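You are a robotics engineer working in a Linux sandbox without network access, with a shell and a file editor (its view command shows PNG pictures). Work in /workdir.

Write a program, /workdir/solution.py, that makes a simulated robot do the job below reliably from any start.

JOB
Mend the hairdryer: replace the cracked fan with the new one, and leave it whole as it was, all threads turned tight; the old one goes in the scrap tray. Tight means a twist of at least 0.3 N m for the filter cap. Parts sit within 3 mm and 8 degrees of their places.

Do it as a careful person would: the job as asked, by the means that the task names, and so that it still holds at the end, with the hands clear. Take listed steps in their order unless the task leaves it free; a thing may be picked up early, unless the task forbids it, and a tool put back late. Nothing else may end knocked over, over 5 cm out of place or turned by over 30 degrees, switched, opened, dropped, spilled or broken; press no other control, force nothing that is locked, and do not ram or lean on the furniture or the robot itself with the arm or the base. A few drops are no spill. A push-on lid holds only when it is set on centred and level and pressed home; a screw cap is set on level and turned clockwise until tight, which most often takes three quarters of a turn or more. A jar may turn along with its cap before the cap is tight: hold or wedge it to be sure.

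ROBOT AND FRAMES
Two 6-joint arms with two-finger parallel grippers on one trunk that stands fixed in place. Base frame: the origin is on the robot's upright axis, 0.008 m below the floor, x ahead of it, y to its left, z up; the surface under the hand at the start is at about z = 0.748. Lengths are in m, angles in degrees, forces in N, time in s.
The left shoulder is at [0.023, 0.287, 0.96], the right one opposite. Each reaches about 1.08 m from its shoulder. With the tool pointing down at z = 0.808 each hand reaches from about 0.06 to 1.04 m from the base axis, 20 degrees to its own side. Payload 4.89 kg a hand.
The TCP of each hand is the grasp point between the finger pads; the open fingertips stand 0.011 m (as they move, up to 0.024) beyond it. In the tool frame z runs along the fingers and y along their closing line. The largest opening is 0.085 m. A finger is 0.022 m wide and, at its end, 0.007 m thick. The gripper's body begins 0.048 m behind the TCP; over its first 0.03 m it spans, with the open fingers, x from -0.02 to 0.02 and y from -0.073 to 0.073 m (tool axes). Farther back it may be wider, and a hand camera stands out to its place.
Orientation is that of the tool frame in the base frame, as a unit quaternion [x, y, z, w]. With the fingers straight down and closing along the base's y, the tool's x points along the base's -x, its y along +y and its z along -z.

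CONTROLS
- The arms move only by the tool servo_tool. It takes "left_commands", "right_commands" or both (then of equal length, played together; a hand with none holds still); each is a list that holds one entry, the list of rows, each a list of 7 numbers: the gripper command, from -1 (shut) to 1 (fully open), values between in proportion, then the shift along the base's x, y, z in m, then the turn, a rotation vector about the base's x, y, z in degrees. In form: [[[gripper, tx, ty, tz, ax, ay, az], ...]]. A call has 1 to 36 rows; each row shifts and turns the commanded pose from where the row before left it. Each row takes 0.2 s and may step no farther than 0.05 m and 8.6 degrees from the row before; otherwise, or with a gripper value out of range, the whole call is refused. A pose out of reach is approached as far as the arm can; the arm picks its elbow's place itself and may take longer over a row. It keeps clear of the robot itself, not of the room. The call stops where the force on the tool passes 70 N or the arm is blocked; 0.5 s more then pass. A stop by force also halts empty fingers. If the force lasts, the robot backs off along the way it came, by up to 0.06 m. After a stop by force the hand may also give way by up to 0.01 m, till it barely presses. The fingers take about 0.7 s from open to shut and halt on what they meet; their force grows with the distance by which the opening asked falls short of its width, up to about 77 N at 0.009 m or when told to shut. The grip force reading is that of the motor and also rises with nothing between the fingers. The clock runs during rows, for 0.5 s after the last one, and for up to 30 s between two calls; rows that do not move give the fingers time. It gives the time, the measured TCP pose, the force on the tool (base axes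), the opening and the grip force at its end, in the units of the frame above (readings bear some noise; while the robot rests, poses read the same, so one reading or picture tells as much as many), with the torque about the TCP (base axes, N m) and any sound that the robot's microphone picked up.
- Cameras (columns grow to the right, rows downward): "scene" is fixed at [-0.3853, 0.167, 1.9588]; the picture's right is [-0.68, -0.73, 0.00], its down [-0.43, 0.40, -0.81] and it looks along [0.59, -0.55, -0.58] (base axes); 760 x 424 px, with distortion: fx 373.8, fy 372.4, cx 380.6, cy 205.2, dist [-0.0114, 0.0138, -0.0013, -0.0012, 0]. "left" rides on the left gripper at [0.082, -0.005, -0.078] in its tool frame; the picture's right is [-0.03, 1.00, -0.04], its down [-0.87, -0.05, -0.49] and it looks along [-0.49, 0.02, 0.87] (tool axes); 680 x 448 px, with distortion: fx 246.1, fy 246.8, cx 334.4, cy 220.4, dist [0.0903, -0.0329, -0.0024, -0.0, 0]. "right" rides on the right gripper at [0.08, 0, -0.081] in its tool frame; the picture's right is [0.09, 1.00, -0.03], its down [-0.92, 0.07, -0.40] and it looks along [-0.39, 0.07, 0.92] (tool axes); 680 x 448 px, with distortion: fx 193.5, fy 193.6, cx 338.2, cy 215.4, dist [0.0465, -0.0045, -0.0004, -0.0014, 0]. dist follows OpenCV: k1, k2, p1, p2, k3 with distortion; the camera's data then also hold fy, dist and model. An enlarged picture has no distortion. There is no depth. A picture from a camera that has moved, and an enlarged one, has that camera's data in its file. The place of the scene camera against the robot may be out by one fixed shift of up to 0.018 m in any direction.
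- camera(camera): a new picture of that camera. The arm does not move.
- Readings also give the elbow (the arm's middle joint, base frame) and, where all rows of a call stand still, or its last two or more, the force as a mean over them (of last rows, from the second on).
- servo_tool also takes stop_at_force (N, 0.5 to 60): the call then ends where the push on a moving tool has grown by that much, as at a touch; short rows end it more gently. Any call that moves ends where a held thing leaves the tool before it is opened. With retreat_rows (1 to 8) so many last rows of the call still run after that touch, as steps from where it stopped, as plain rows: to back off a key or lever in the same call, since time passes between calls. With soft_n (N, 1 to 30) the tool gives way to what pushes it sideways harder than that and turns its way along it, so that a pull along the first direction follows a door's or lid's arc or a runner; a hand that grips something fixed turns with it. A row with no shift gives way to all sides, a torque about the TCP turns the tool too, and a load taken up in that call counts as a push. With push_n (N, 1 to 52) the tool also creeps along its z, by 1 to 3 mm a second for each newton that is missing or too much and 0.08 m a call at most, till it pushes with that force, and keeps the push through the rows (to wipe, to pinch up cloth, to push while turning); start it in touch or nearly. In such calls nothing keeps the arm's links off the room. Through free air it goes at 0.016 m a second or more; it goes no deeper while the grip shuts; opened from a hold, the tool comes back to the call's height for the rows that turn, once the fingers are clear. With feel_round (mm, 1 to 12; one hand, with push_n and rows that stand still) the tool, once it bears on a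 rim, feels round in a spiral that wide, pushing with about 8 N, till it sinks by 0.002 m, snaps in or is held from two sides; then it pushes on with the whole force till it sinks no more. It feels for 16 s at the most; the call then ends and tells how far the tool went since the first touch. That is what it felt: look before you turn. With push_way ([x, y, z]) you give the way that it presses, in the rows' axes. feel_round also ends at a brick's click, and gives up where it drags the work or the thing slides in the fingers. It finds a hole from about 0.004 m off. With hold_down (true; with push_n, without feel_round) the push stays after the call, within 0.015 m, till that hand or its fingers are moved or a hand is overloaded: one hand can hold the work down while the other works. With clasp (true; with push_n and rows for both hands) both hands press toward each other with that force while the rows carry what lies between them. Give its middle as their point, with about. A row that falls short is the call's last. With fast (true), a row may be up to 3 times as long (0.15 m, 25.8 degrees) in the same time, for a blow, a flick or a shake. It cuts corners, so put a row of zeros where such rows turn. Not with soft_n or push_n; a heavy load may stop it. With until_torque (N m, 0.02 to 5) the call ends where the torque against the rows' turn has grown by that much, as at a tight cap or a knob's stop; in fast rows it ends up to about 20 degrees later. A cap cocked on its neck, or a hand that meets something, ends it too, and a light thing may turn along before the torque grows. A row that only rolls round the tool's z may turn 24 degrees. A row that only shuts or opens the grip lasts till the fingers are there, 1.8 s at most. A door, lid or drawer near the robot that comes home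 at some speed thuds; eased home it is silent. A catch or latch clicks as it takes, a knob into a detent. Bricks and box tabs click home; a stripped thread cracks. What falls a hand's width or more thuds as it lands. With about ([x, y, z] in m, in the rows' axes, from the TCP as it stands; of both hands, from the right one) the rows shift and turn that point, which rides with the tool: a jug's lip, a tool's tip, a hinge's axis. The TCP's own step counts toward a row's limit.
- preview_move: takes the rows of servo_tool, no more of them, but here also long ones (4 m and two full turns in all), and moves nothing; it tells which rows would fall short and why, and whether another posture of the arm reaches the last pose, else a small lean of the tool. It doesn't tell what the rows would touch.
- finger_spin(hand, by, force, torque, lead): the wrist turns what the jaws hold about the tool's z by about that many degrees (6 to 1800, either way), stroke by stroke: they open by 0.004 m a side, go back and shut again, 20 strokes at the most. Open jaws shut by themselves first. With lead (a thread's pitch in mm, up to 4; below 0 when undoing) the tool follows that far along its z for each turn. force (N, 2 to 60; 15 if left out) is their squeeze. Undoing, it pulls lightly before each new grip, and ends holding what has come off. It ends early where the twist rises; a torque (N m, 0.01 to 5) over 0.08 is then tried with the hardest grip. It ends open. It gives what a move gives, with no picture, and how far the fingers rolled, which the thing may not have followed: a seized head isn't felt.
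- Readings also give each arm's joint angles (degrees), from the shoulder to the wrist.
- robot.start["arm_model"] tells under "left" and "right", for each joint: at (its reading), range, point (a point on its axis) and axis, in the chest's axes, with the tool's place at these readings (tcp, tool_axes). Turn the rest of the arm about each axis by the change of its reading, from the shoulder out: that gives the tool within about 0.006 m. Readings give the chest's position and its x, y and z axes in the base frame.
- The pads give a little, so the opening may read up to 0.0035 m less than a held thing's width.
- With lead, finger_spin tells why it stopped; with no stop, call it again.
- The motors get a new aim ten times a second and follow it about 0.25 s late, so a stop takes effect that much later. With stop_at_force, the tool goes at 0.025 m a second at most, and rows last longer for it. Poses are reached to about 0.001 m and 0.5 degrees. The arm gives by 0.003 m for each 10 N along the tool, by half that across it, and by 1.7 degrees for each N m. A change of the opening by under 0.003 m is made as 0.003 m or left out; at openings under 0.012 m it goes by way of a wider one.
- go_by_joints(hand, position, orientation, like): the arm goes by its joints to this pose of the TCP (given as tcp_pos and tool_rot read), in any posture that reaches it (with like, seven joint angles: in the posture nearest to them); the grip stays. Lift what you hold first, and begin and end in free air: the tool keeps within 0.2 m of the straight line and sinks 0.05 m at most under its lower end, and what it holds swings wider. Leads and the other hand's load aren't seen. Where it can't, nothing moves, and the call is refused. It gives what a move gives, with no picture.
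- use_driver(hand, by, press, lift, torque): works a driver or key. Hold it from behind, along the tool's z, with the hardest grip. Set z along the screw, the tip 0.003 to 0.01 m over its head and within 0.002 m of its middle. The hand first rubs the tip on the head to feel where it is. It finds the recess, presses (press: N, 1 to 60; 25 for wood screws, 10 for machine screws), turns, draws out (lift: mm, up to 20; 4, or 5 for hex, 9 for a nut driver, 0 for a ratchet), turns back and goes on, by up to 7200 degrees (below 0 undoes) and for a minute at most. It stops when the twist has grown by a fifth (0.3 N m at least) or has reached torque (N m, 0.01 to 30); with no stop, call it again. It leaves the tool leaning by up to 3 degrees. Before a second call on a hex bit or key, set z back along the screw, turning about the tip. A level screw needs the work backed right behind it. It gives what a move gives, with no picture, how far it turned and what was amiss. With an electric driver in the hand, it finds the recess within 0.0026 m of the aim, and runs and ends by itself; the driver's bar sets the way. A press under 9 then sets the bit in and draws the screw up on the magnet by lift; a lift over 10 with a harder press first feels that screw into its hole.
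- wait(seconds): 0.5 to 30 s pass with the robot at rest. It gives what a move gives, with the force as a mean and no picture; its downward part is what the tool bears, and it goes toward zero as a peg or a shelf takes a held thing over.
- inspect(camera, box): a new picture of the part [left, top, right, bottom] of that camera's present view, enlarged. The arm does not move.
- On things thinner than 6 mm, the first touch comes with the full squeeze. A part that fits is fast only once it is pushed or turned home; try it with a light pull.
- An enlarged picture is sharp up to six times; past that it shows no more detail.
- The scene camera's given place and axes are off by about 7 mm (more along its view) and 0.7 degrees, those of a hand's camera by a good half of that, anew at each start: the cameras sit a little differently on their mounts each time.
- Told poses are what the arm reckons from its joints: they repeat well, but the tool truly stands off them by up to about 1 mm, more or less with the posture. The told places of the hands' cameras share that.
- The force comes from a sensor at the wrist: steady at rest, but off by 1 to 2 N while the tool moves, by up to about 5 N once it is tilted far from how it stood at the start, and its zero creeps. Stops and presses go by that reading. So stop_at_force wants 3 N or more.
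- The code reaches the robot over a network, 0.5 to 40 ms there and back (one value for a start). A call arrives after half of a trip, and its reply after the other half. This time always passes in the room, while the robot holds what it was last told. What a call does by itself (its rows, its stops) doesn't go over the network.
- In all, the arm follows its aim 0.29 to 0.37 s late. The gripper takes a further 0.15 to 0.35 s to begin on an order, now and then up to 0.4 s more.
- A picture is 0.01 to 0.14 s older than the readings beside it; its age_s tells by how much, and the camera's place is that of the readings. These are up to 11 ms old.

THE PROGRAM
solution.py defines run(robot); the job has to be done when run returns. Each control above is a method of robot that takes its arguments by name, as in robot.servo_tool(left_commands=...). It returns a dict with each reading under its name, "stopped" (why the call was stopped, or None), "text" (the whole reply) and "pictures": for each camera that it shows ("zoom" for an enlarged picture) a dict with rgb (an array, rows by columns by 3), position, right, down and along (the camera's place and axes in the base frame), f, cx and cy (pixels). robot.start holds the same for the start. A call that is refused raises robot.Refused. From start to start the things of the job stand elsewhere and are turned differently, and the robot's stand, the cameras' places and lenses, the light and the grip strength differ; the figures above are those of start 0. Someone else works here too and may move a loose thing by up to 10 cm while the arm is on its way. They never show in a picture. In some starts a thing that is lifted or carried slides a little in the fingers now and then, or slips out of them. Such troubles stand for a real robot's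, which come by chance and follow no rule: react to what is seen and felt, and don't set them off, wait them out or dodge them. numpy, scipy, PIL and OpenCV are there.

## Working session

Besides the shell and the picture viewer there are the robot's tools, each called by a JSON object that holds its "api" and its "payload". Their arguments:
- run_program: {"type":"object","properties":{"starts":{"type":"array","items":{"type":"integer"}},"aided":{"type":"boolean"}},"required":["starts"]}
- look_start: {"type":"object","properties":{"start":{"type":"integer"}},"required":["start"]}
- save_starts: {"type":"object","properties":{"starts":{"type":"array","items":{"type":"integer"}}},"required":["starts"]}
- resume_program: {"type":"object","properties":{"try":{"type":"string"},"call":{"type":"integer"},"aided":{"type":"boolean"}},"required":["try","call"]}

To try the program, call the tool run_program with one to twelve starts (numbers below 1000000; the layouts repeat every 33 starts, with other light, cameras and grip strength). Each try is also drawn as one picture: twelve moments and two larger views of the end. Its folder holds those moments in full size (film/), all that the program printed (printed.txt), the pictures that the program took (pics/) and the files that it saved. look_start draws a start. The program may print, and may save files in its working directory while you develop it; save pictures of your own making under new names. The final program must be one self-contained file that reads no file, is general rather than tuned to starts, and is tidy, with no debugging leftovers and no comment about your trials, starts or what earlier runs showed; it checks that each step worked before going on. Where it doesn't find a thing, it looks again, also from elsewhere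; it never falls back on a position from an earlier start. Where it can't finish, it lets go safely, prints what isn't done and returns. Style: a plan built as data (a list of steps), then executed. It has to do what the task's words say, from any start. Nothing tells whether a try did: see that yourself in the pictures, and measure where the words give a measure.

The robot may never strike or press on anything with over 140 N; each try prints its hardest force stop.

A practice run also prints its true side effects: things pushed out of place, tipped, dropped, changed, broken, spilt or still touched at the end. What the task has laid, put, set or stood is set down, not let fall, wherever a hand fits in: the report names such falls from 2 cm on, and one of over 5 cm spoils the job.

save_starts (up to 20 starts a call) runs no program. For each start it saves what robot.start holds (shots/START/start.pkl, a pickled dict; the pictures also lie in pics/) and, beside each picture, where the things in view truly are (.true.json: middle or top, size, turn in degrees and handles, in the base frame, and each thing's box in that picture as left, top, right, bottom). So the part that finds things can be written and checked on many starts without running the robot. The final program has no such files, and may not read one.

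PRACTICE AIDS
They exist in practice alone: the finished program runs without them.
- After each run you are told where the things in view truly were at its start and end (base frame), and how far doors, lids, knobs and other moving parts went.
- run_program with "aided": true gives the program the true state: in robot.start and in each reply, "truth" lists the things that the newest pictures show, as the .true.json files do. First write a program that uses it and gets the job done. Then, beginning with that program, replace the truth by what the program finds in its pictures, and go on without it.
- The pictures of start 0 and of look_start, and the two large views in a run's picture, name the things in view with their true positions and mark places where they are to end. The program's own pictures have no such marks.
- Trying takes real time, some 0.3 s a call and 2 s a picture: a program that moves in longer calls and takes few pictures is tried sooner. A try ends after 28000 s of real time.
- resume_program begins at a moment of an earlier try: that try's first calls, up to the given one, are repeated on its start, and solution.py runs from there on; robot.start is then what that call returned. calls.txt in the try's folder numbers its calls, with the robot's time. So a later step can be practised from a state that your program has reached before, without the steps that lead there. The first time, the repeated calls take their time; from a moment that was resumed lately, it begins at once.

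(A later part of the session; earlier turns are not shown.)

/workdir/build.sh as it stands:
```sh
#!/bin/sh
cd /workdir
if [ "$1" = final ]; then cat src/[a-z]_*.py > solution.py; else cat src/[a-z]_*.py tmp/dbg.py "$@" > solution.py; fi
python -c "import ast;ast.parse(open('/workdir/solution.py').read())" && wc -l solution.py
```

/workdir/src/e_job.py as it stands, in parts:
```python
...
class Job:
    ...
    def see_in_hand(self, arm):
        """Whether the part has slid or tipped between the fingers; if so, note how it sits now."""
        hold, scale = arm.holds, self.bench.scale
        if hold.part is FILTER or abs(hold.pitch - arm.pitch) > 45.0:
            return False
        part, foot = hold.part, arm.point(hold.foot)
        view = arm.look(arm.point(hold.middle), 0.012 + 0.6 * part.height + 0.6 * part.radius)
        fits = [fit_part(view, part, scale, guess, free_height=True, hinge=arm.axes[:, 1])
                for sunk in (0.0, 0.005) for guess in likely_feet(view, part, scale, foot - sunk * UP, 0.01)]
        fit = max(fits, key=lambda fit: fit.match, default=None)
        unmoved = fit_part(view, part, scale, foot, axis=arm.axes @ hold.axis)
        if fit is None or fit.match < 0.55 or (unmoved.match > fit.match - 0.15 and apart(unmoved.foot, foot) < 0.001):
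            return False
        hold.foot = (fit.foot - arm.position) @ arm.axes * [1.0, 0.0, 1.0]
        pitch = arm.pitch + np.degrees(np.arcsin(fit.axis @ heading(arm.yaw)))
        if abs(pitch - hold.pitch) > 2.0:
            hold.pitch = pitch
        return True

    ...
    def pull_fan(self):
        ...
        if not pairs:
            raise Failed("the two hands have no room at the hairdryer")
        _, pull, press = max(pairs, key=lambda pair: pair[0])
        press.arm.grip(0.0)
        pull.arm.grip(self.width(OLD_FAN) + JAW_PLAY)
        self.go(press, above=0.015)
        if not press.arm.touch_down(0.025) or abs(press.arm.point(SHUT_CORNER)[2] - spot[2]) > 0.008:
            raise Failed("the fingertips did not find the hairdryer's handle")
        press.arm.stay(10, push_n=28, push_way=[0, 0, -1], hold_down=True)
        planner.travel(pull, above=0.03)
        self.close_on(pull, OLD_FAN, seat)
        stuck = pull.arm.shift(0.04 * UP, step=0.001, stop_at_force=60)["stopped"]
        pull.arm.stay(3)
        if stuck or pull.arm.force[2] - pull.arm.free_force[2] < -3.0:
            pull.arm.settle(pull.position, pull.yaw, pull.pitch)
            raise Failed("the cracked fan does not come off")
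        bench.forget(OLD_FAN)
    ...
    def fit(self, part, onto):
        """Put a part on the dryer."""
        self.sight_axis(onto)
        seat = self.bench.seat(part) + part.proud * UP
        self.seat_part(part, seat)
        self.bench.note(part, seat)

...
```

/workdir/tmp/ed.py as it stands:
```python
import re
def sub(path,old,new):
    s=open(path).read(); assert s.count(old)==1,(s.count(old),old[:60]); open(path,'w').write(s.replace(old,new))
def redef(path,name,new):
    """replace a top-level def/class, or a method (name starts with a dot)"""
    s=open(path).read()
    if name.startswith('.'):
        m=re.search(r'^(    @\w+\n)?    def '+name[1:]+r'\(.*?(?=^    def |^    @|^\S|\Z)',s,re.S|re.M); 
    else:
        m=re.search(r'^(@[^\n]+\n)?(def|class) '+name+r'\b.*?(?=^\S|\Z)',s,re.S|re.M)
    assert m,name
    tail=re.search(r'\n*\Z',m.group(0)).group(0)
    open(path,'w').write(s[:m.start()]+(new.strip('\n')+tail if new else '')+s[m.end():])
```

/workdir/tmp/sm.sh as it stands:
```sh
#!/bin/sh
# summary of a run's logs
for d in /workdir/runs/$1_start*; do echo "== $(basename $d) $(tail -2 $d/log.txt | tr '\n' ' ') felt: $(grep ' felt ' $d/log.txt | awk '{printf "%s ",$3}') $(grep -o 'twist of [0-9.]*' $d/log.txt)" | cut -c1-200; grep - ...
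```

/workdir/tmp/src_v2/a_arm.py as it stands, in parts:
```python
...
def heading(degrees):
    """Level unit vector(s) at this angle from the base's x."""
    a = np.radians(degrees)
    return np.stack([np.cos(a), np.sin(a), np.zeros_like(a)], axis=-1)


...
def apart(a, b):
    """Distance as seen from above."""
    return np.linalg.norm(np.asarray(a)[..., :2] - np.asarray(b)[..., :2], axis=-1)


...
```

{"api": "run_program", "payload": {"starts": [3,34,35,38,39,41,42,48,49,50,51,53], "aided": true}}

```text
start 3: the program ran to its end; ended at 1095 s after 689 calls; force stops 0; side effects: none; picture: runs/033_start3/film.png
truly, at the start (base frame, m): new fan middle [0.706, -0.16, 0.742], turned -152.0 degrees; filter cap middle [0.792, -0.026, 0.888], turned -93.0 degrees; scrap tray inside top [0.807, 0.133, 0.737], turned -86.0 degrees; blue hair spike middle [0.663, -0.331, 0.779], turned -145.0 degrees; green hair spike middle [0.737, -0.265, 0.774], turned -124.0 degrees; hair color box middle [0.855, -0.171, 0.81], turned -150.0 degrees; orange hair spike middle [0.805, -0.247, 0.768], turned -48.0 degrees; scrap tray middle [0.807, 0.133, 0.746], turned -86.0 degrees; cordless hairdryer middle [0.851, -0.029, 0.815], turned -93.0 degrees; display head middle [0.79, -0.501, 0.843], turned -97.0 degrees
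truly, at the end (base frame, m): fan guard middle [0.794, -0.026, 0.89], turned -93.0 degrees; lint filter middle [0.794, -0.027, 0.907], turned -90.0 degrees; new fan middle [0.793, -0.025, 0.886], turned -146.0 degrees; filter cap middle [0.793, -0.025, 0.888], turned -88.0 degrees; cracked fan middle [0.808, 0.133, 0.746], turned -60.0 degrees; scrap tray inside top [0.807, 0.133, 0.737], turned -86.0 degrees; blue hair spike middle [0.663, -0.331, 0.779], turned -145.0 degrees

start 34: the program ran to its end; ended at 1058 s after 687 calls; force stops 0; side effects: none; picture: runs/033_start34/film.png
truly, at the start (base frame, m): new fan middle [0.719, -0.124, 0.758], turned -26.0 degrees; filter cap middle [0.819, -0.052, 0.902], turned -94.0 degrees; scrap tray inside top [0.83, 0.111, 0.753], turned -77.0 degrees; blue hair spike middle [0.717, -0.389, 0.793], turned -40.0 degrees
truly, at the end (base frame, m): fan guard middle [0.818, -0.051, 0.903], turned -104.0 degrees; lint filter middle [0.819, -0.051, 0.92], turned -105.0 degrees; new fan middle [0.819, -0.051, 0.899], turned -25.0 degrees; filter cap middle [0.819, -0.051, 0.902], turned 12.0 degrees; cracked fan middle [0.83, 0.119, 0.762], turned -45.0 degrees; scrap tray inside top [0.83, 0.111, 0.753], turned -77.0 degrees

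start 35: the program ran to its end; ended at 1065 s after 698 calls; force stops 0; side effects: none; picture: runs/033_start35/film.png
truly, at the start (base frame, m): new fan middle [0.682, -0.048, 0.754], turned 137.0 degrees; filter cap middle [0.749, 0.113, 0.899], turned -88.0 degrees; scrap tray inside top [0.748, 0.307, 0.748], turned -82.0 degrees; hair color box middle [0.642, -0.165, 0.822], turned 157.0 degrees; blue hair spike middle [0.661, -0.232, 0.792], turned -56.0 degrees; green hair spike middle [0.699, -0.116, 0.787], turned -75.0 degrees; display head middle [0.72, -0.388, 0.857], turned -81.0 degrees; silver shampoo bottle middle [0.808, -0.075, 0.839], turned 70.0 degrees; yellow hair spike middle [0.804, -0.189, 0.794], turned -130.0 degrees; cordless hairdryer middle [0.808, 0.115, 0.826], turned -88.0 degrees; orange hair spike middle [0.845, -0.136, 0.78], turned -57.0 degrees
truly, at the end (base frame, m): fan guard middle [0.75, 0.113, 0.9], turned -73.0 degrees; lint filter middle [0.751, 0.113, 0.917], turned -85.0 degrees; new fan middle [0.75, 0.113, 0.896], turned 150.0 degrees; filter cap middle [0.75, 0.113, 0.899], turned -9.0 degrees; cracked fan middle [0.748, 0.308, 0.758], turned -117.0 degrees; scrap tray inside top [0.748, 0.307, 0.748], turned -82.0 degrees; display head middle [0.72, -0.388, 0.857], turned -81.0 degrees

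start 38: the program ran to its end; ended at 1148 s after 732 calls; force stops 0; side effects: none; picture: runs/033_start38/film.png
truly, at the start (base frame, m): new fan middle [0.687, -0.166, 0.739], turned 54.0 degrees; filter cap middle [0.737, -0.081, 0.882], turned -90.0 degrees; scrap tray inside top [0.768, 0.082, 0.734], turned -99.0 degrees; blue hair spike middle [0.734, -0.415, 0.779], turned -72.0 degrees; green hair spike middle [0.743, -0.293, 0.774], turned -110.0 degrees; display head middle [0.747, -0.589, 0.847], turned -72.0 degrees; scrap tray middle [0.768, 0.082, 0.744], turned -99.0 degrees; scalp massager middle [0.82, -0.222, 0.809], turned -23.0 degrees; cordless hairdryer middle [0.795, -0.081, 0.81], turned -90.0 degrees
truly, at the end (base frame, m): fan guard middle [0.737, -0.081, 0.883], turned -95.0 degrees; lint filter middle [0.738, -0.081, 0.9], turned -91.0 degrees; new fan middle [0.737, -0.081, 0.879], turned 58.0 degrees; filter cap middle [0.737, -0.081, 0.882], turned -68.0 degrees; cracked fan middle [0.768, 0.081, 0.743], turned 7.0 degrees; scrap tray inside top [0.768, 0.082, 0.734], turned -99.0 degrees

start 39: the program ran to its end; ended at 1141 s after 764 calls; force stops 0; side effects: none; picture: runs/033_start39/film.png
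truly, at the start (base frame, m): new fan middle [0.75, -0.015, 0.746], turned 81.0 degrees; filter cap middle [0.835, 0.147, 0.897], turned -85.0 degrees; scrap tray inside top [0.858, 0.32, 0.74], turned -71.0 degrees
truly, at the end (base frame, m): fan guard middle [0.836, 0.149, 0.898], turned -108.0 degrees; lint filter middle [0.836, 0.149, 0.916], turned -106.0 degrees; new fan middle [0.836, 0.148, 0.894], turned 93.0 degrees; filter cap middle [0.836, 0.148, 0.897], turned -3.0 degrees; cracked fan middle [0.856, 0.318, 0.75], turned -130.0 degrees; scrap tray inside top [0.859, 0.32, 0.74], turned -71.0 degrees

start 41: the program ran to its end; ended at 1026 s after 660 calls; force stops 0; side effects: none; picture: runs/033_start41/film.png
truly, at the start (base frame, m): new fan middle [0.678, -0.068, 0.752], turned -30.0 degrees; filter cap middle [0.749, -0.17, 0.898], turned -96.0 degrees; scrap tray inside top [0.807, -0.02, 0.746], turned -100.0 degrees; blue hair spike middle [0.637, -0.464, 0.788], turned -127.0 degrees; green hair spike middle [0.657, -0.371, 0.783], turned -70.0 degrees; cordless hairdryer middle [0.807, -0.176, 0.824], turned -96.0 degrees; orange hair spike middle [0.803, -0.415, 0.777], turned -106.0 degrees; yellow hair spike middle [0.803, -0.488, 0.79], turned -84.0 degrees; display head middle [0.741, -0.681, 0.85], turned -149.0 degrees
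truly, at the end (base frame, m): fan guard middle [0.749, -0.17, 0.899], turned -95.0 degrees; lint filter middle [0.749, -0.169, 0.916], turned -98.0 degrees; new fan middle [0.749, -0.17, 0.895], turned -34.0 degrees; filter cap middle [0.749, -0.17, 0.898], turned 8.0 degrees; cracked fan middle [0.808, -0.021, 0.756], turned -180.0 degrees; scrap tray inside top [0.807, -0.02, 0.746], turned -100.0 degrees; blue hair spike middle [0.637, -0.464, 0.788], turned -127.0 degrees; green hair spike middle [0.657, -0.371, 0.783], turned -70.0 degrees

start 42: the program ran to its end; ended at 1145 s after 776 calls; force stops 0; side effects: none; picture: runs/033_start42/film.png
truly, at the start (base frame, m): new fan middle [0.726, 0.116, 0.747], turned -177.0 degrees; filter cap middle [0.781, 0.003, 0.887], turned -87.0 degrees; scrap tray inside top [0.832, -0.118, 0.741], turned -116.0 degrees; silver shampoo bottle middle [0.661, -0.134, 0.832], turned -169.0 degrees; blue hair spike middle [0.688, -0.306, 0.787], turned -127.0 degrees; green hair spike middle [0.762, -0.229, 0.782], turned -105.0 degrees; display head middle [0.766, -0.49, 0.855], turned -105.0 degrees; yellow hair spike middle [0.822, -0.283, 0.789], turned -82.0 degrees; silver shampoo bottle middle [0.91, -0.355, 0.832], turned -96.0 degrees
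truly, at the end (base frame, m): fan guard middle [0.783, 0.004, 0.889], turned -87.0 degrees; lint filter middle [0.783, 0.004, 0.905], turned -87.0 degrees; new fan middle [0.782, 0.004, 0.885], turned 178.0 degrees; filter cap middle [0.782, 0.004, 0.887], turned 2.0 degrees; cracked fan middle [0.832, -0.119, 0.75], turned -59.0 degrees; scrap tray inside top [0.832, -0.118, 0.741], turned -116.0 degrees; display head middle [0.766, -0.49, 0.855], turned -105.0 degrees

start 48: the program ran to its end; ended at 1019 s after 680 calls; force stops 0; side effects: none; picture: runs/033_start48/film.png
truly, at the start (base frame, m): new fan middle [0.904, -0.287, 0.756], turned 133.0 degrees; filter cap middle [0.847, -0.195, 0.9], turned -97.0 degrees; scrap tray inside top [0.875, -0.006, 0.75], turned -92.0 degrees; dry shampoo can middle [0.708, -0.264, 0.841], turned 151.0 degrees; blue hair spike middle [0.723, -0.489, 0.792], turned -151.0 degrees; silver shampoo bottle middle [0.725, -0.128, 0.841], turned 175.0 degrees; green hair spike middle [0.782, -0.396, 0.787], turned -43.0 degrees
truly, at the end (base frame, m): fan guard middle [0.847, -0.195, 0.901], turned -80.0 degrees; lint filter middle [0.848, -0.195, 0.918], turned -80.0 degrees; new fan middle [0.847, -0.194, 0.897], turned 140.0 degrees; filter cap middle [0.847, -0.194, 0.9], turned -131.0 degrees; cracked fan middle [0.882, -0.008, 0.76], turned -91.0 degrees; scrap tray inside top [0.875, -0.006, 0.75], turned -92.0 degrees; dry shampoo can middle [0.708, -0.264, 0.841], turned 151.0 degrees

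start 49: the program ran to its end; ended at 1143 s after 744 calls; force stops 0; side effects: none; picture: runs/033_start49/film.png
truly, at the start (base frame, m): new fan middle [0.626, -0.05, 0.74], turned -34.0 degrees; filter cap middle [0.759, -0.034, 0.882], turned -93.0 degrees; scrap tray inside top [0.808, 0.126, 0.735], turned -74.0 degrees; silver shampoo bottle middle [0.675, -0.2, 0.826], turned 17.0 degrees; blue hair spike middle [0.646, -0.312, 0.78], turned -49.0 degrees; green hair spike middle [0.736, -0.328, 0.775], turned -130.0 degrees; display head middle [0.765, -0.512, 0.848], turned -135.0 degrees; hair color box middle [0.858, -0.175, 0.808], turned 46.0 degrees; orange hair spike middle [0.829, -0.241, 0.769], turned -149.0 degrees; yellow hair spike middle [0.839, -0.344, 0.782], turned -127.0 degrees; cordless hairdryer middle [0.816, -0.037, 0.811], turned -93.0 degrees; hair color box middle [0.901, -0.412, 0.808], turned -15.0 degrees
truly, at the end (base frame, m): fan guard middle [0.761, -0.034, 0.883], turned -93.0 degrees; lint filter middle [0.761, -0.034, 0.9], turned -93.0 degrees; new fan middle [0.76, -0.034, 0.879], turned -29.0 degrees; filter cap middle [0.76, -0.034, 0.882], turned -31.0 degrees; cracked fan middle [0.816, 0.126, 0.744], turned -150.0 degrees; scrap tray inside top [0.808, 0.126, 0.735], turned -74.0 degrees; blue hair spike middle [0.646, -0.312, 0.78], turned -49.0 degrees; display head middle [0.765, -0.512, 0.848], turned -135.0 degrees; silver shampoo bottle middle [0.675, -0.2, 0.826], turned 17.0 degrees

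start 50: the program ran to its end; ended at 1172 s after 742 calls; force stops 0; side effects: none; picture: runs/033_start50/film.png
truly, at the start (base frame, m): new fan middle [0.85, -0.256, 0.745], turned 161.0 degrees; filter cap middle [0.837, -0.168, 0.891], turned -96.0 degrees; scrap tray inside top [0.856, 0.018, 0.739], turned -82.0 degrees; hair spray can middle [0.713, -0.336, 0.84], turned 83.0 degrees; hair color box middle [0.705, -0.223, 0.813], turned -12.0 degrees
truly, at the end (base frame, m): fan guard middle [0.837, -0.167, 0.893], turned -97.0 degrees; lint filter middle [0.838, -0.167, 0.909], turned -93.0 degrees; filter cap middle [0.837, -0.167, 0.891], turned -126.0 degrees; cracked fan middle [0.854, 0.016, 0.749], turned -121.0 degrees; scrap tray inside top [0.856, 0.018, 0.739], turned -82.0 degrees; hair spray can middle [0.713, -0.336, 0.84], turned 83.0 degrees

start 51: the program ran to its end; ended at 1111 s after 699 calls; force stops 0; side effects: none; picture: runs/033_start51/film.png
truly, at the start (base frame, m): new fan middle [0.727, -0.095, 0.753], turned -53.0 degrees; filter cap middle [0.783, 0.078, 0.896], turned -90.0 degrees; scrap tray inside top [0.781, 0.26, 0.748], turned -71.0 degrees; blue hair spike middle [0.683, -0.284, 0.788], turned -61.0 degrees; green hair spike middle [0.734, -0.211, 0.783], turned -119.0 degrees; scrap tray middle [0.781, 0.26, 0.757], turned -71.0 degrees; dry shampoo can middle [0.652, 0.057, 0.839], turned -128.0 degrees; display head middle [0.759, -0.437, 0.849], turned -87.0 degrees
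truly, at the end (base frame, m): fan guard middle [0.783, 0.078, 0.898], turned -76.0 degrees; lint filter middle [0.783, 0.078, 0.914], turned -88.0 degrees; new fan middle [0.783, 0.079, 0.893], turned -45.0 degrees; filter cap middle [0.783, 0.079, 0.896], turned -61.0 degrees; cracked fan middle [0.782, 0.26, 0.757], turned -172.0 degrees; scrap tray inside top [0.781, 0.26, 0.748], turned -71.0 degrees; display head middle [0.759, -0.437, 0.849], turned -87.0 degrees

start 53: the program ran to its end; ended at 1125 s after 760 calls; force stops 0; side effects: none; picture: runs/033_start53/film.png
truly, at the start (base frame, m): new fan middle [0.813, -0.321, 0.757], turned -156.0 degrees; filter cap middle [0.79, -0.156, 0.897], turned -94.0 degrees; scrap tray inside top [0.835, -0.009, 0.752], turned -85.0 degrees; hair spray can middle [0.659, -0.325, 0.853], turned -149.0 degrees; blue hair spike middle [0.652, -0.495, 0.793], turned -74.0 degrees; green hair spike middle [0.725, -0.423, 0.789], turned -79.0 degrees; yellow hair spike middle [0.771, -0.467, 0.795], turned -73.0 degrees; display head middle [0.782, -0.638, 0.855], turned -61.0 degrees
truly, at the end (base frame, m): fan guard middle [0.79, -0.155, 0.899], turned -95.0 degrees; lint filter middle [0.791, -0.155, 0.915], turned -95.0 degrees; new fan middle [0.79, -0.155, 0.894], turned -144.0 degrees; filter cap middle [0.79, -0.155, 0.897], turned 16.0 degrees; cracked fan middle [0.835, -0.011, 0.761], turned -99.0 degrees; scrap tray inside top [0.835, -0.009, 0.752], turned -85.0 degrees; hair spray can middle [0.659, -0.325, 0.853], turned -149.0 degrees; blue hair spike middle [0.652, -0.495, 0.793], turned -74.0 degrees
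```

```bash
cd /workdir && tmp/sm.sh 033 8 "MOVED|SLID|examine|trouble|Error|leant|thud"
```

```text
== 033_start3 the hairdryer is mended calls 689 cpu 29  felt: 6.8 4.8 0.0 0.1  twist of 0.77
 #241 in hand filter cap SLID [ 1.9 0. -0.5] 0 vs truth [ 0.3 -1.1 -0.6] 0
== 033_start34 the hairdryer is mended calls 687 cpu 29  felt: 3.1 4.2 -0.0 -0.0  twist of 0.82
== 033_start35 the hairdryer is mended calls 698 cpu 29  felt: -2.0 -2.1 0.3 -0.1  twist of 0.69
 #244 in hand filter cap SLID [0.7 0. 0.5] 0 vs truth [-0.7 0.7 -0.8] 0
== 033_start38 the hairdryer is mended calls 732 cpu 29  felt: -0.1 2.4 0.1 -0.2  twist of 0.84
 #241 in hand filter cap SLID [ 1.3 0. -0. ] 0 vs truth [ 0.9 -0.8 0.7] 0
 #246 in hand filter cap SLID [-0.8 -0. 0.1] 0 vs truth [ 0.3 -0.3 0.7] 0
 #253 in hand filter cap SLID [0.4 0. 0.1] 0 vs truth [ 0.6 -0.8 0.2] 1
== 033_start39 the hairdryer is mended calls 764 cpu 33  felt: 10.6 2.3 0.3 0.1  twist of 0.76
 #260 in hand filter cap SLID [-0.2 0. -1.4] 0 vs truth [-0.7 -0.2 0.3] 1
 #310 in hand fan guard SLID [ 0.9 0. -0.5] 0 vs truth [-0.2 0.9 0.9] 0
 #316 in hand fan guard SLID [ 0.1 0. -0. ] 0 vs truth [-0.7 0.2 0.5] 0
 #320 in hand fan guard SLID [0. 0. 0.2] 0 vs truth [-0.8 0.6 0.3] 1
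 #543 in hand fan guard SLID [ 0.6 0. -0.6] 0 vs truth [-0.2 0.7 0.6] 0
== 033_start41 the hairdryer is mended calls 660 cpu 29  felt: 4.1 2.3 0.0 -0.2  twist of 0.65
 #230 in hand filter cap SLID [ 0.6 0. -0.1] 0 vs truth [-0. -0.3 0.2] 1
 #233 in hand filter cap SLID [-0. 0. 0.1] 0 vs truth [-0.1 0.1 0.8] 1
 #237 in hand filter cap SLID [ 0.1 0. -0.1] 0 vs truth [-0. -0.1 0.7] 1
== 033_start42 the hairdryer is mended calls 776 cpu 30  felt: 5.4 10.2 0.3 -0.0  twist of 0.85
 #415 MOVED new fan [0.726, 0.116, 0.747] -> [0.787, 0.096, 0.747] tilt 0
 #416 MOVED new fan [0.787, 0.096, 0.747] -> [0.807, 0.089, 0.747] tilt 0
 #550 in hand fan guard SLID [0.1 0. 0.6] 0 vs truth [0. 0.4 0.1] 0
== 033_start48 the hairdryer is mended calls 680 cpu 29  felt: -0.3 0.6 0.4 0.3  twist of 0.81
== 033_start49 the hairdryer is mended calls 744 cpu 30  felt: 5.9 9.2 0.1 -0.2  twist of 0.75
 #238 in hand filter cap SLID [ 0.1 -0. 0.1] 0 vs truth [-0.2 -0.9 0.7] 1
 #332 in hand cracked fan SLID [-0.6 0. -0.5] 0 vs truth [-0.2 -1.1 0.8] 1
 #557 in hand filter cap SLID [ 0.6 0. -5. ] 0 vs truth [ 0.1 -0.6 -0.1] 0
== 033_start50 the hairdryer is mended calls 742 cpu 31  felt: 2.8 0.8 0.3 0.0  twist of 0.69
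 #273 in hand fan guard SLID [-1.3 0. 0.2] 0 vs truth [ 0.1 0.3 -0.8] 1
 #280 in hand fan guard SLID [0.1 0. 0. ] 0 vs truth [-0. 0.3 -1. ] 1
 #287 in hand fan guard SLID [0. 0. 0.1] 0 vs truth [-0.1 0.3 -0.6] 1
trouble: the cracked fan does not come off #348
 #349 MOVED cordless hairdryer [0.895, -0.174, 0.818] -> [0.894, -0.174, 0.83] tilt 1
 #350 MOVED cracked fan [0.834, -0.169, 0.9] -> [0.837, -0.167, 0.888] tilt 0
 #350 MOVED cordless hairdryer [0.894, -0.174, 0.83] -> [0.896, -0.174, 0.818] tilt 0
 #408 in hand cracked fan SLID [-0.5 -0. 1.5] 4 vs truth [-0. 0.1 0.6] 4
== 033_start51 the hairdryer is mended calls 699 cpu 29  felt: 1.8 3.8 0.2 0.2  twist of 0.84
 #486 in hand fan guard SLID [-1.6 0. -0.1] 0 vs truth [-0.1 0.4 -0.5] 0
== 033_start53 the hairdryer is mended calls 760 cpu 29  felt: 2.2 8.0 0.1 -0.1  twist of 0.80
 #255 in hand filter cap SLID [ 0.1 0. -0.8] 0 vs truth [ 0.3 -0.9 -0.6] 0
 #305 in hand fan guard SLID [ 1.1 0. -1. ] 0 vs truth [-0.5 0.1 0.3] 0
```

```bash
cd /workdir && python - <<'E'
import sys; sys.path.insert(0,'tmp')
from ed import *
p='src/e_job.py'
sub(p,'push_n=28,','push_n=44,')
sub(p,'''        if fit is None or fit.match < 0.55 or (unmoved.match > fit.match - 0.15 and apart(unmoved.foot, foot) < 0.001):''','''        slide = abs((unmoved.foot - foot) @ heading(arm.yaw))
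        if fit is None or fit.match < 0.55 or (unmoved.match > fit.match - 0.15 and slide < 0.001):''')
E
./build.sh
```

```text
1789 solution.py
```

{"api": "run_program", "payload": {"starts": [50,22,33,37,40,57,59,60,62,63,64,65], "aided": true}}

```text
start 50: the program ran to its end; ended at 1496 s after 1016 calls; force stops 0; side effects: dryer cap on the floor; picture: runs/034_start50/film.png
truly, at the start (base frame, m): new fan middle [0.85, -0.256, 0.745], turned 161.0 degrees; filter cap middle [0.837, -0.168, 0.891], turned -96.0 degrees; scrap tray inside top [0.856, 0.018, 0.739], turned -82.0 degrees; hair spray can middle [0.713, -0.336, 0.84], turned 83.0 degrees; hair color box middle [0.705, -0.223, 0.813], turned -12.0 degrees
truly, at the end (base frame, m): fan guard middle [0.837, -0.17, 0.893], turned -95.0 degrees; lint filter middle [0.837, -0.17, 0.909], turned -95.0 degrees; new fan middle [0.85, -0.256, 0.745], turned 161.0 degrees; filter cap middle [0.226, -0.188, 0.023], turned 112.0 degrees; scrap tray inside top [0.856, 0.018, 0.739], turned -82.0 degrees; hair spray can middle [0.713, -0.336, 0.84], turned 83.0 degrees

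start 22: the program ran to its end; ended at 1022 s after 659 calls; force stops 0; side effects: none; picture: runs/034_start22/film.png
truly, at the start (base frame, m): new fan middle [0.653, -0.142, 0.74], turned -180.0 degrees; filter cap middle [0.757, 0.075, 0.885], turned -86.0 degrees; scrap tray inside top [0.774, 0.267, 0.735], turned -103.0 degrees; green hair spike middle [0.689, -0.205, 0.773], turned -53.0 degrees; blue hair spike middle [0.668, -0.263, 0.779], turned -118.0 degrees; cordless hairdryer middle [0.816, 0.079, 0.813], turned -86.0 degrees; yellow hair spike middle [0.778, -0.225, 0.781], turned -86.0 degrees; orange hair spike middle [0.815, -0.159, 0.767], turned -50.0 degrees
truly, at the end (base frame, m): fan guard middle [0.758, 0.075, 0.887], turned -86.0 degrees; lint filter middle [0.759, 0.075, 0.903], turned -90.0 degrees; new fan middle [0.757, 0.076, 0.882], turned -165.0 degrees; filter cap middle [0.757, 0.076, 0.885], turned 20.0 degrees; cracked fan middle [0.774, 0.269, 0.744], turned -28.0 degrees; scrap tray inside top [0.774, 0.267, 0.735], turned -103.0 degrees; display head middle [0.766, -0.421, 0.844], turned -46.0 degrees

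start 33: the program ran to its end; ended at 1115 s after 744 calls; force stops 0; side effects: none; picture: runs/034_start33/film.png
truly, at the start (base frame, m): new fan middle [0.651, -0.27, 0.757], turned 85.0 degrees; filter cap middle [0.777, -0.088, 0.899], turned -89.0 degrees; scrap tray inside top [0.789, 0.074, 0.752], turned -81.0 degrees; pen pot middle [0.707, -0.447, 0.797], turned -142.0 degrees; green hair spike middle [0.783, -0.325, 0.788], turned -146.0 degrees; hair color box middle [0.845, -0.203, 0.825], turned -139.0 degrees; blue hair spike middle [0.786, -0.405, 0.793], turned -98.0 degrees; cordless hairdryer middle [0.834, -0.087, 0.828], turned -89.0 degrees
truly, at the end (base frame, m): fan guard middle [0.777, -0.088, 0.9], turned -105.0 degrees; lint filter middle [0.776, -0.087, 0.917], turned -106.0 degrees; new fan middle [0.776, -0.088, 0.896], turned 82.0 degrees; filter cap middle [0.776, -0.088, 0.899], turned 21.0 degrees; cracked fan middle [0.79, 0.073, 0.761], turned -168.0 degrees; scrap tray inside top [0.789, 0.074, 0.752], turned -81.0 degrees; pen pot middle [0.707, -0.447, 0.797], turned -142.0 degrees

start 37: the program ran to its end; ended at 940 s after 651 calls; force stops 0; side effects: none; picture: runs/034_start37/film.png
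truly, at the start (base frame, m): new fan middle [0.754, -0.247, 0.756], turned -53.0 degrees; filter cap middle [0.781, -0.133, 0.898], turned -93.0 degrees; scrap tray inside top [0.817, 0.017, 0.751], turned -86.0 degrees
truly, at the end (base frame, m): fan guard middle [0.781, -0.132, 0.899], turned -86.0 degrees; lint filter middle [0.782, -0.132, 0.916], turned -102.0 degrees; filter cap middle [0.781, -0.132, 0.898], turned -88.0 degrees; cracked fan middle [0.818, 0.017, 0.76], turned -68.0 degrees; scrap tray inside top [0.817, 0.017, 0.751], turned -86.0 degrees; blue hair spike middle [0.674, -0.489, 0.791], turned -69.0 degrees; green hair spike middle [0.7, -0.383, 0.786], turned -130.0 degrees

start 40: the program ran to its end; ended at 1015 s after 637 calls; force stops 0; side effects: none; picture: runs/034_start40/film.png
truly, at the start (base frame, m): new fan middle [0.735, -0.188, 0.748], turned 1.0 degrees; filter cap middle [0.779, -0.114, 0.888], turned -94.0 degrees; scrap tray inside top [0.817, 0.042, 0.742], turned -84.0 degrees; hair color box middle [0.646, -0.3, 0.816], turned -14.0 degrees; blue hair spike middle [0.677, -0.367, 0.786], turned -72.0 degrees; hair spray can middle [0.802, -0.286, 0.844], turned -176.0 degrees; scrap tray middle [0.817, 0.042, 0.752], turned -84.0 degrees; green hair spike middle [0.734, -0.348, 0.781], turned -91.0 degrees
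truly, at the end (base frame, m): fan guard middle [0.779, -0.113, 0.89], turned -96.0 degrees; lint filter middle [0.78, -0.113, 0.906], turned -52.0 degrees; new fan middle [0.779, -0.113, 0.885], turned 7.0 degrees; filter cap middle [0.779, -0.113, 0.888], turned -86.0 degrees; cracked fan middle [0.817, 0.041, 0.752], turned 20.0 degrees; scrap tray inside top [0.817, 0.042, 0.742], turned -84.0 degrees; hair color box middle [0.646, -0.3, 0.816], turned -14.0 degrees; display head middle [0.713, -0.545, 0.85], turned -60.0 degrees; blue hair spike middle [0.677, -0.367, 0.786], turned -72.0 degrees

start 57: the program ran to its end; ended at 1090 s after 699 calls; force stops 0; side effects: none; picture: runs/034_start57/film.png
truly, at the start (base frame, m): new fan middle [0.908, -0.183, 0.745], turned 148.0 degrees; filter cap middle [0.81, -0.044, 0.889], turned -93.0 degrees; scrap tray inside top [0.861, 0.13, 0.739], turned -87.0 degrees; green hair spike middle [0.741, -0.259, 0.774], turned -123.0 degrees; dry shampoo can middle [0.69, 0.151, 0.83], turned -9.0 degrees; blue hair spike middle [0.778, -0.391, 0.779], turned -70.0 degrees; orange hair spike middle [0.791, -0.271, 0.768], turned -145.0 degrees; yellow hair spike middle [0.817, -0.358, 0.781], turned -107.0 degrees; display head middle [0.83, -0.524, 0.839], turned -72.0 degrees; cordless hairdryer middle [0.868, -0.048, 0.816], turned -93.0 degrees
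truly, at the end (base frame, m): fan guard middle [0.81, -0.043, 0.89], turned -94.0 degrees; lint filter middle [0.81, -0.043, 0.907], turned -94.0 degrees; filter cap middle [0.81, -0.044, 0.889], turned -34.0 degrees; cracked fan middle [0.861, 0.131, 0.748], turned -13.0 degrees; scrap tray inside top [0.861, 0.13, 0.739], turned -87.0 degrees

start 59: the program ran to its end; ended at 1001 s after 684 calls; force stops 0; side effects: none; picture: runs/034_start59/film.png
truly, at the start (base frame, m): new fan middle [0.873, -0.074, 0.748], turned -143.0 degrees; filter cap middle [0.78, 0.007, 0.895], turned -91.0 degrees; scrap tray inside top [0.795, 0.189, 0.743], turned -102.0 degrees; brush cup middle [0.724, -0.178, 0.789], turned -28.0 degrees; green hair spike middle [0.704, -0.289, 0.778], turned -151.0 degrees; blue hair spike middle [0.761, -0.328, 0.783], turned -57.0 degrees; cordless hairdryer middle [0.84, 0.006, 0.821], turned -91.0 degrees; scrap tray middle [0.795, 0.189, 0.752], turned -102.0 degrees; yellow hair spike middle [0.87, -0.302, 0.784], turned -45.0 degrees; orange hair spike middle [0.882, -0.246, 0.772], turned -112.0 degrees; display head middle [0.801, -0.505, 0.843], turned -140.0 degrees
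truly, at the end (base frame, m): fan guard middle [0.781, 0.007, 0.896], turned -94.0 degrees; lint filter middle [0.781, 0.008, 0.913], turned -86.0 degrees; new fan middle [0.78, 0.008, 0.892], turned -133.0 degrees; filter cap middle [0.78, 0.008, 0.895], turned -104.0 degrees; cracked fan middle [0.795, 0.188, 0.752], turned -75.0 degrees; scrap tray inside top [0.795, 0.189, 0.743], turned -102.0 degrees

start 60: the program ran to its end; ended at 1192 s after 752 calls; force stops 0; side effects: none; picture: runs/034_start60/film.png
truly, at the start (base frame, m): new fan middle [0.704, -0.176, 0.748], turned -5.0 degrees; filter cap middle [0.804, -0.155, 0.894], turned -95.0 degrees; scrap tray inside top [0.824, 0.023, 0.742], turned -114.0 degrees; neck duster middle [0.684, -0.341, 0.808], turned -99.0 degrees
truly, at the end (base frame, m): fan guard middle [0.804, -0.154, 0.895], turned -175.0 degrees; lint filter middle [0.805, -0.154, 0.912], turned -169.0 degrees; new fan middle [0.804, -0.154, 0.891], turned 21.0 degrees; filter cap middle [0.804, -0.154, 0.894], turned -83.0 degrees; cracked fan middle [0.823, 0.023, 0.751], turned -101.0 degrees; scrap tray inside top [0.824, 0.023, 0.742], turned -114.0 degrees; neck duster middle [0.684, -0.341, 0.808], turned -99.0 degrees

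start 62: the program ran to its end; ended at 1140 s after 724 calls; force stops 0; side effects: none; picture: runs/034_start62/film.png
truly, at the start (base frame, m): new fan middle [0.741, -0.034, 0.746], turned -96.0 degrees; filter cap middle [0.768, -0.122, 0.891], turned -94.0 degrees; scrap tray inside top [0.819, 0.034, 0.74], turned -111.0 degrees; display head middle [0.771, -0.582, 0.846], turned -91.0 degrees; disinfectant jar middle [0.68, -0.238, 0.863], turned 92.0 degrees; blue hair spike middle [0.674, -0.418, 0.782], turned -36.0 degrees; dry shampoo can middle [0.874, -0.413, 0.831], turned 74.0 degrees; yellow hair spike middle [0.774, -0.432, 0.784], turned -64.0 degrees; green hair spike middle [0.741, -0.323, 0.777], turned -55.0 degrees; orange hair spike middle [0.812, -0.344, 0.771], turned -120.0 degrees; cordless hairdryer middle [0.827, -0.126, 0.818], turned -94.0 degrees
truly, at the end (base frame, m): fan guard middle [0.769, -0.122, 0.892], turned -112.0 degrees; lint filter middle [0.769, -0.122, 0.909], turned -100.0 degrees; new fan middle [0.769, -0.122, 0.888], turned -95.0 degrees; filter cap middle [0.769, -0.122, 0.891], turned -69.0 degrees; cracked fan middle [0.819, 0.034, 0.749], turned -81.0 degrees; scrap tray inside top [0.819, 0.034, 0.74], turned -111.0 degrees; disinfectant jar middle [0.68, -0.238, 0.863], turned 92.0 degrees; blue hair spike middle [0.674, -0.418, 0.782], turned -36.0 degrees

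start 63: the program ran to its end; ended at 714 s after 506 calls; force stops 0; side effects: none; picture: runs/034_start63/film.png
truly, at the start (base frame, m): new fan middle [0.854, 0.177, 0.743], turned 30.0 degrees; filter cap middle [0.805, 0.105, 0.888], turned -87.0 degrees; scrap tray inside top [0.801, 0.298, 0.737], turned -89.0 degrees
truly, at the end (base frame, m): fan guard middle [0.68, 0.176, 0.751], turned -86.0 degrees; lint filter middle [0.68, 0.176, 0.768], turned -87.0 degrees; new fan middle [0.854, 0.177, 0.743], turned 30.0 degrees; filter cap middle [0.696, 0.026, 0.761], turned -96.0 degrees; cracked fan middle [0.801, 0.297, 0.747], turned -15.0 degrees; scrap tray inside top [0.801, 0.298, 0.737], turned -89.0 degrees; display head middle [0.774, -0.375, 0.842], turned -75.0 degrees

start 64: the program ran to its end; ended at 1082 s after 702 calls; force stops 0; side effects: none; picture: runs/034_start64/film.png
truly, at the start (base frame, m): new fan middle [0.808, -0.078, 0.749], turned 173.0 degrees; filter cap middle [0.814, 0.025, 0.895], turned -86.0 degrees; scrap tray inside top [0.829, 0.18, 0.744], turned -94.0 degrees; green hair spike middle [0.762, -0.249, 0.778], turned -40.0 degrees; blue hair spike middle [0.744, -0.307, 0.783], turned -123.0 degrees; cordless hairdryer middle [0.873, 0.029, 0.822], turned -86.0 degrees; yellow hair spike middle [0.832, -0.317, 0.785], turned -116.0 degrees; display head middle [0.805, -0.44, 0.842], turned -41.0 degrees; scrap tray middle [0.829, 0.18, 0.754], turned -94.0 degrees; orange hair spike middle [0.881, -0.281, 0.773], turned -141.0 degrees
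truly, at the end (base frame, m): fan guard middle [0.815, 0.026, 0.896], turned -72.0 degrees; lint filter middle [0.815, 0.026, 0.913], turned -76.0 degrees; filter cap middle [0.815, 0.026, 0.895], turned 1.0 degrees; cracked fan middle [0.83, 0.179, 0.753], turned -51.0 degrees; scrap tray inside top [0.829, 0.18, 0.744], turned -94.0 degrees

start 65: the program ran to its end; ended at 1071 s after 670 calls; force stops 0; side effects: none; picture: runs/034_start65/film.png
truly, at the start (base frame, m): new fan middle [0.815, -0.078, 0.755], turned 1.0 degrees; filter cap middle [0.814, 0.037, 0.906], turned -87.0 degrees; scrap tray inside top [0.847, 0.197, 0.749], turned -71.0 degrees
truly, at the end (base frame, m): fan guard middle [0.815, 0.038, 0.908], turned -71.0 degrees; lint filter middle [0.815, 0.038, 0.925], turned -73.0 degrees; filter cap middle [0.815, 0.038, 0.906], turned -77.0 degrees; cracked fan middle [0.848, 0.189, 0.759], turned -177.0 degrees; scrap tray inside top [0.847, 0.197, 0.749], turned -71.0 degrees
```

```bash
cd /workdir && tmp/sm.sh 034 8 "MOVED|SLID|examine|trouble|Error|leant|thud"
```

```text
== 034_start22 the hairdryer is mended calls 659 cpu 32  felt: -1.9 -2.7 -0.0 0.0  twist of 0.84
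 #242 in hand filter cap SLID [-0.7 0. -0.8] 0 vs truth [ 0.1 -0.2 0.8] 0
 #355 MOVED new fan [0.653, -0.142, 0.74] -> [0.7, -0.119, 0.74] tilt 0
 #356 MOVED new fan [0.7, -0.119, 0.74] -> [0.719, -0.11, 0.74] tilt 0
== 034_start33 the hairdryer is mended calls 744 cpu 30  felt: -7.5 -4.1 -0.4 -0.2  twist of 0.84
 #391 MOVED filter cap [0.668, -0.153, 0.775] -> [0.712, -0.186, 0.775] tilt 0
== 034_start37 the hairdryer is mended calls 651 cpu 30  felt: 3.7 7.0 0.3 -0.0  twist of 0.81
 #223 MOVED cordless hairdryer [0.838, -0.136, 0.827] -> [0.838, -0.136, 0.899] tilt 0
 #224 MOVED cordless hairdryer [0.838, -0.136, 0.899] -> [0.838, -0.136, 0.827] tilt 0
 #229 in hand filter cap SLID [-0.2 0. 0.4] 0 vs truth [ 0.4 -0.9 -0.3] 0
 #460 in hand fan guard SLID [ 0.6 0. -4. ] 0 vs truth [-0.2 -0.4 0.7] 0
== 034_start40 the hairdryer is mended calls 637 cpu 32  felt: 5.8 11.2 0.3 -0.0  twist of 0.71
 #354 MOVED new fan [0.735, -0.188, 0.748] -> [0.788, -0.216, 0.748] tilt 0
 #356 MOVED new fan [0.788, -0.216, 0.748] -> [0.807, -0.226, 0.748] tilt 0
 #386 in hand new fan SLID [-0.6 -0. -0.4] 0 vs truth [ 0.1 -1.1 -0.1] 0
== 034_start50 not done: take the hands clear calls 1016 cpu 119  felt: -3.0 -5.0  
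 #223 {} stopped in row 8 (right hand): the held thing left the tool; the comma {'heard': 'thud'} [0.7, 1.6, -1.0] [-0.21, 0.11, 0.01]
trouble: the filter cap slipped out of the fingers #223
 #224 MOVED filter cap [0.568, 0.174, 0.498] -> [0.226, -0.188, 0.023] tilt 180
 #224 {} None {'heard': 'thud, thud, thud'} [1.0, 0.9, -1.0] [-0.13, 0.14, 0.01]
 #286 examine filter cap [ 41.6 -149.6 -183.6] False 180
 #298 examine filter cap [ 30.4 66.4 -183.6] False 180
 #322 examine filter cap [ 51.2 -16.8 -183.6] False 180
 #353 examine filter cap [ 1.6 -189.6 -183.6] False 180
== 034_start57 the hairdryer is mended calls 699 cpu 32  felt: 7.2 8.0 0.3 0.2  twist of 0.69
== 034_start59 the hairdryer is mended calls 684 cpu 34  felt: 1.4 -1.0 0.3 0.2  twist of 0.82
 #257 in hand fan guard SLID [-1.2 0. 0.3] 0 vs truth [ 0.3 -0.8 -0.7] 0
 #261 in hand fan guard SLID [-0.1 0. -0.1] 0 vs truth [-0. 0.2 -0.8] 0
 #265 in hand fan guard SLID [ 0.2 0. -0. ] 0 vs truth [-0.1 0. -0.3] 0
 #355 MOVED new fan [0.873, -0.074, 0.748] -> [0.836, -0.103, 0.748] tilt 0
 #356 MOVED new fan [0.836, -0.103, 0.748] -> [0.802, -0.129, 0.748] tilt 0
 #492 in hand fan guard SLID [-1.1 0. 0.2] 0 vs truth [-0.2 -0.3 -0.3] 0
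 #499 in hand fan guard SLID [-0.4 0. 0.1] 0 vs truth [ 0. 0.1 -0.1] 0
 #506 in hand fan guard SLID [-0. 0. 0.1] 0 vs truth [-0.1 0.1 -0.6] 0
== 034_start60 the hairdryer is mended calls 752 cpu 31  felt: 0.0 -2.1 0.1 0.0  twist of 0.81
== 034_start62 the hairdryer is mended calls 724 cpu 33  felt: 3.3 2.3 0.2 -0.0  twist of 0.83
 #234 in hand filter cap SLID [-0. 0. -4.9] 0 vs truth [-0.2 0.2 -0.3] 0
== 034_start63 not done: take the hands clear calls 506 cpu 28  felt: 7.0 5.8  
 #272 in hand fan guard SLID [-1.4 0. -0.2] 0 vs truth [ 0.3 -0.3 0.7] 1
trouble: the fingers met something beside the new fan #390
trouble: the fingers met something beside the new fan #420
trouble: the fingers met something beside the new fan #449
trouble: the fingers met something beside the new fan #475
trouble: the fingers met something beside the new fan #499
== 034_start64 the hairdryer is mended calls 702 cpu 30  felt: 0.8 0.3 0.2 0.2  twist of 0.73
 #235 in hand filter cap SLID [-0.7 0. -1.1] 0 vs truth [-0.2 -0.1 0.1] 0
== 034_start65 the hairdryer is mended calls 670 cpu 31  felt: 1.8 -6.4 0.1 -0.0  twist of 0.81
 #330 in hand cracked fan SLID [-1.3 0. 0.3] 0 vs truth [-0.1 -0.4 0.4] 1
```

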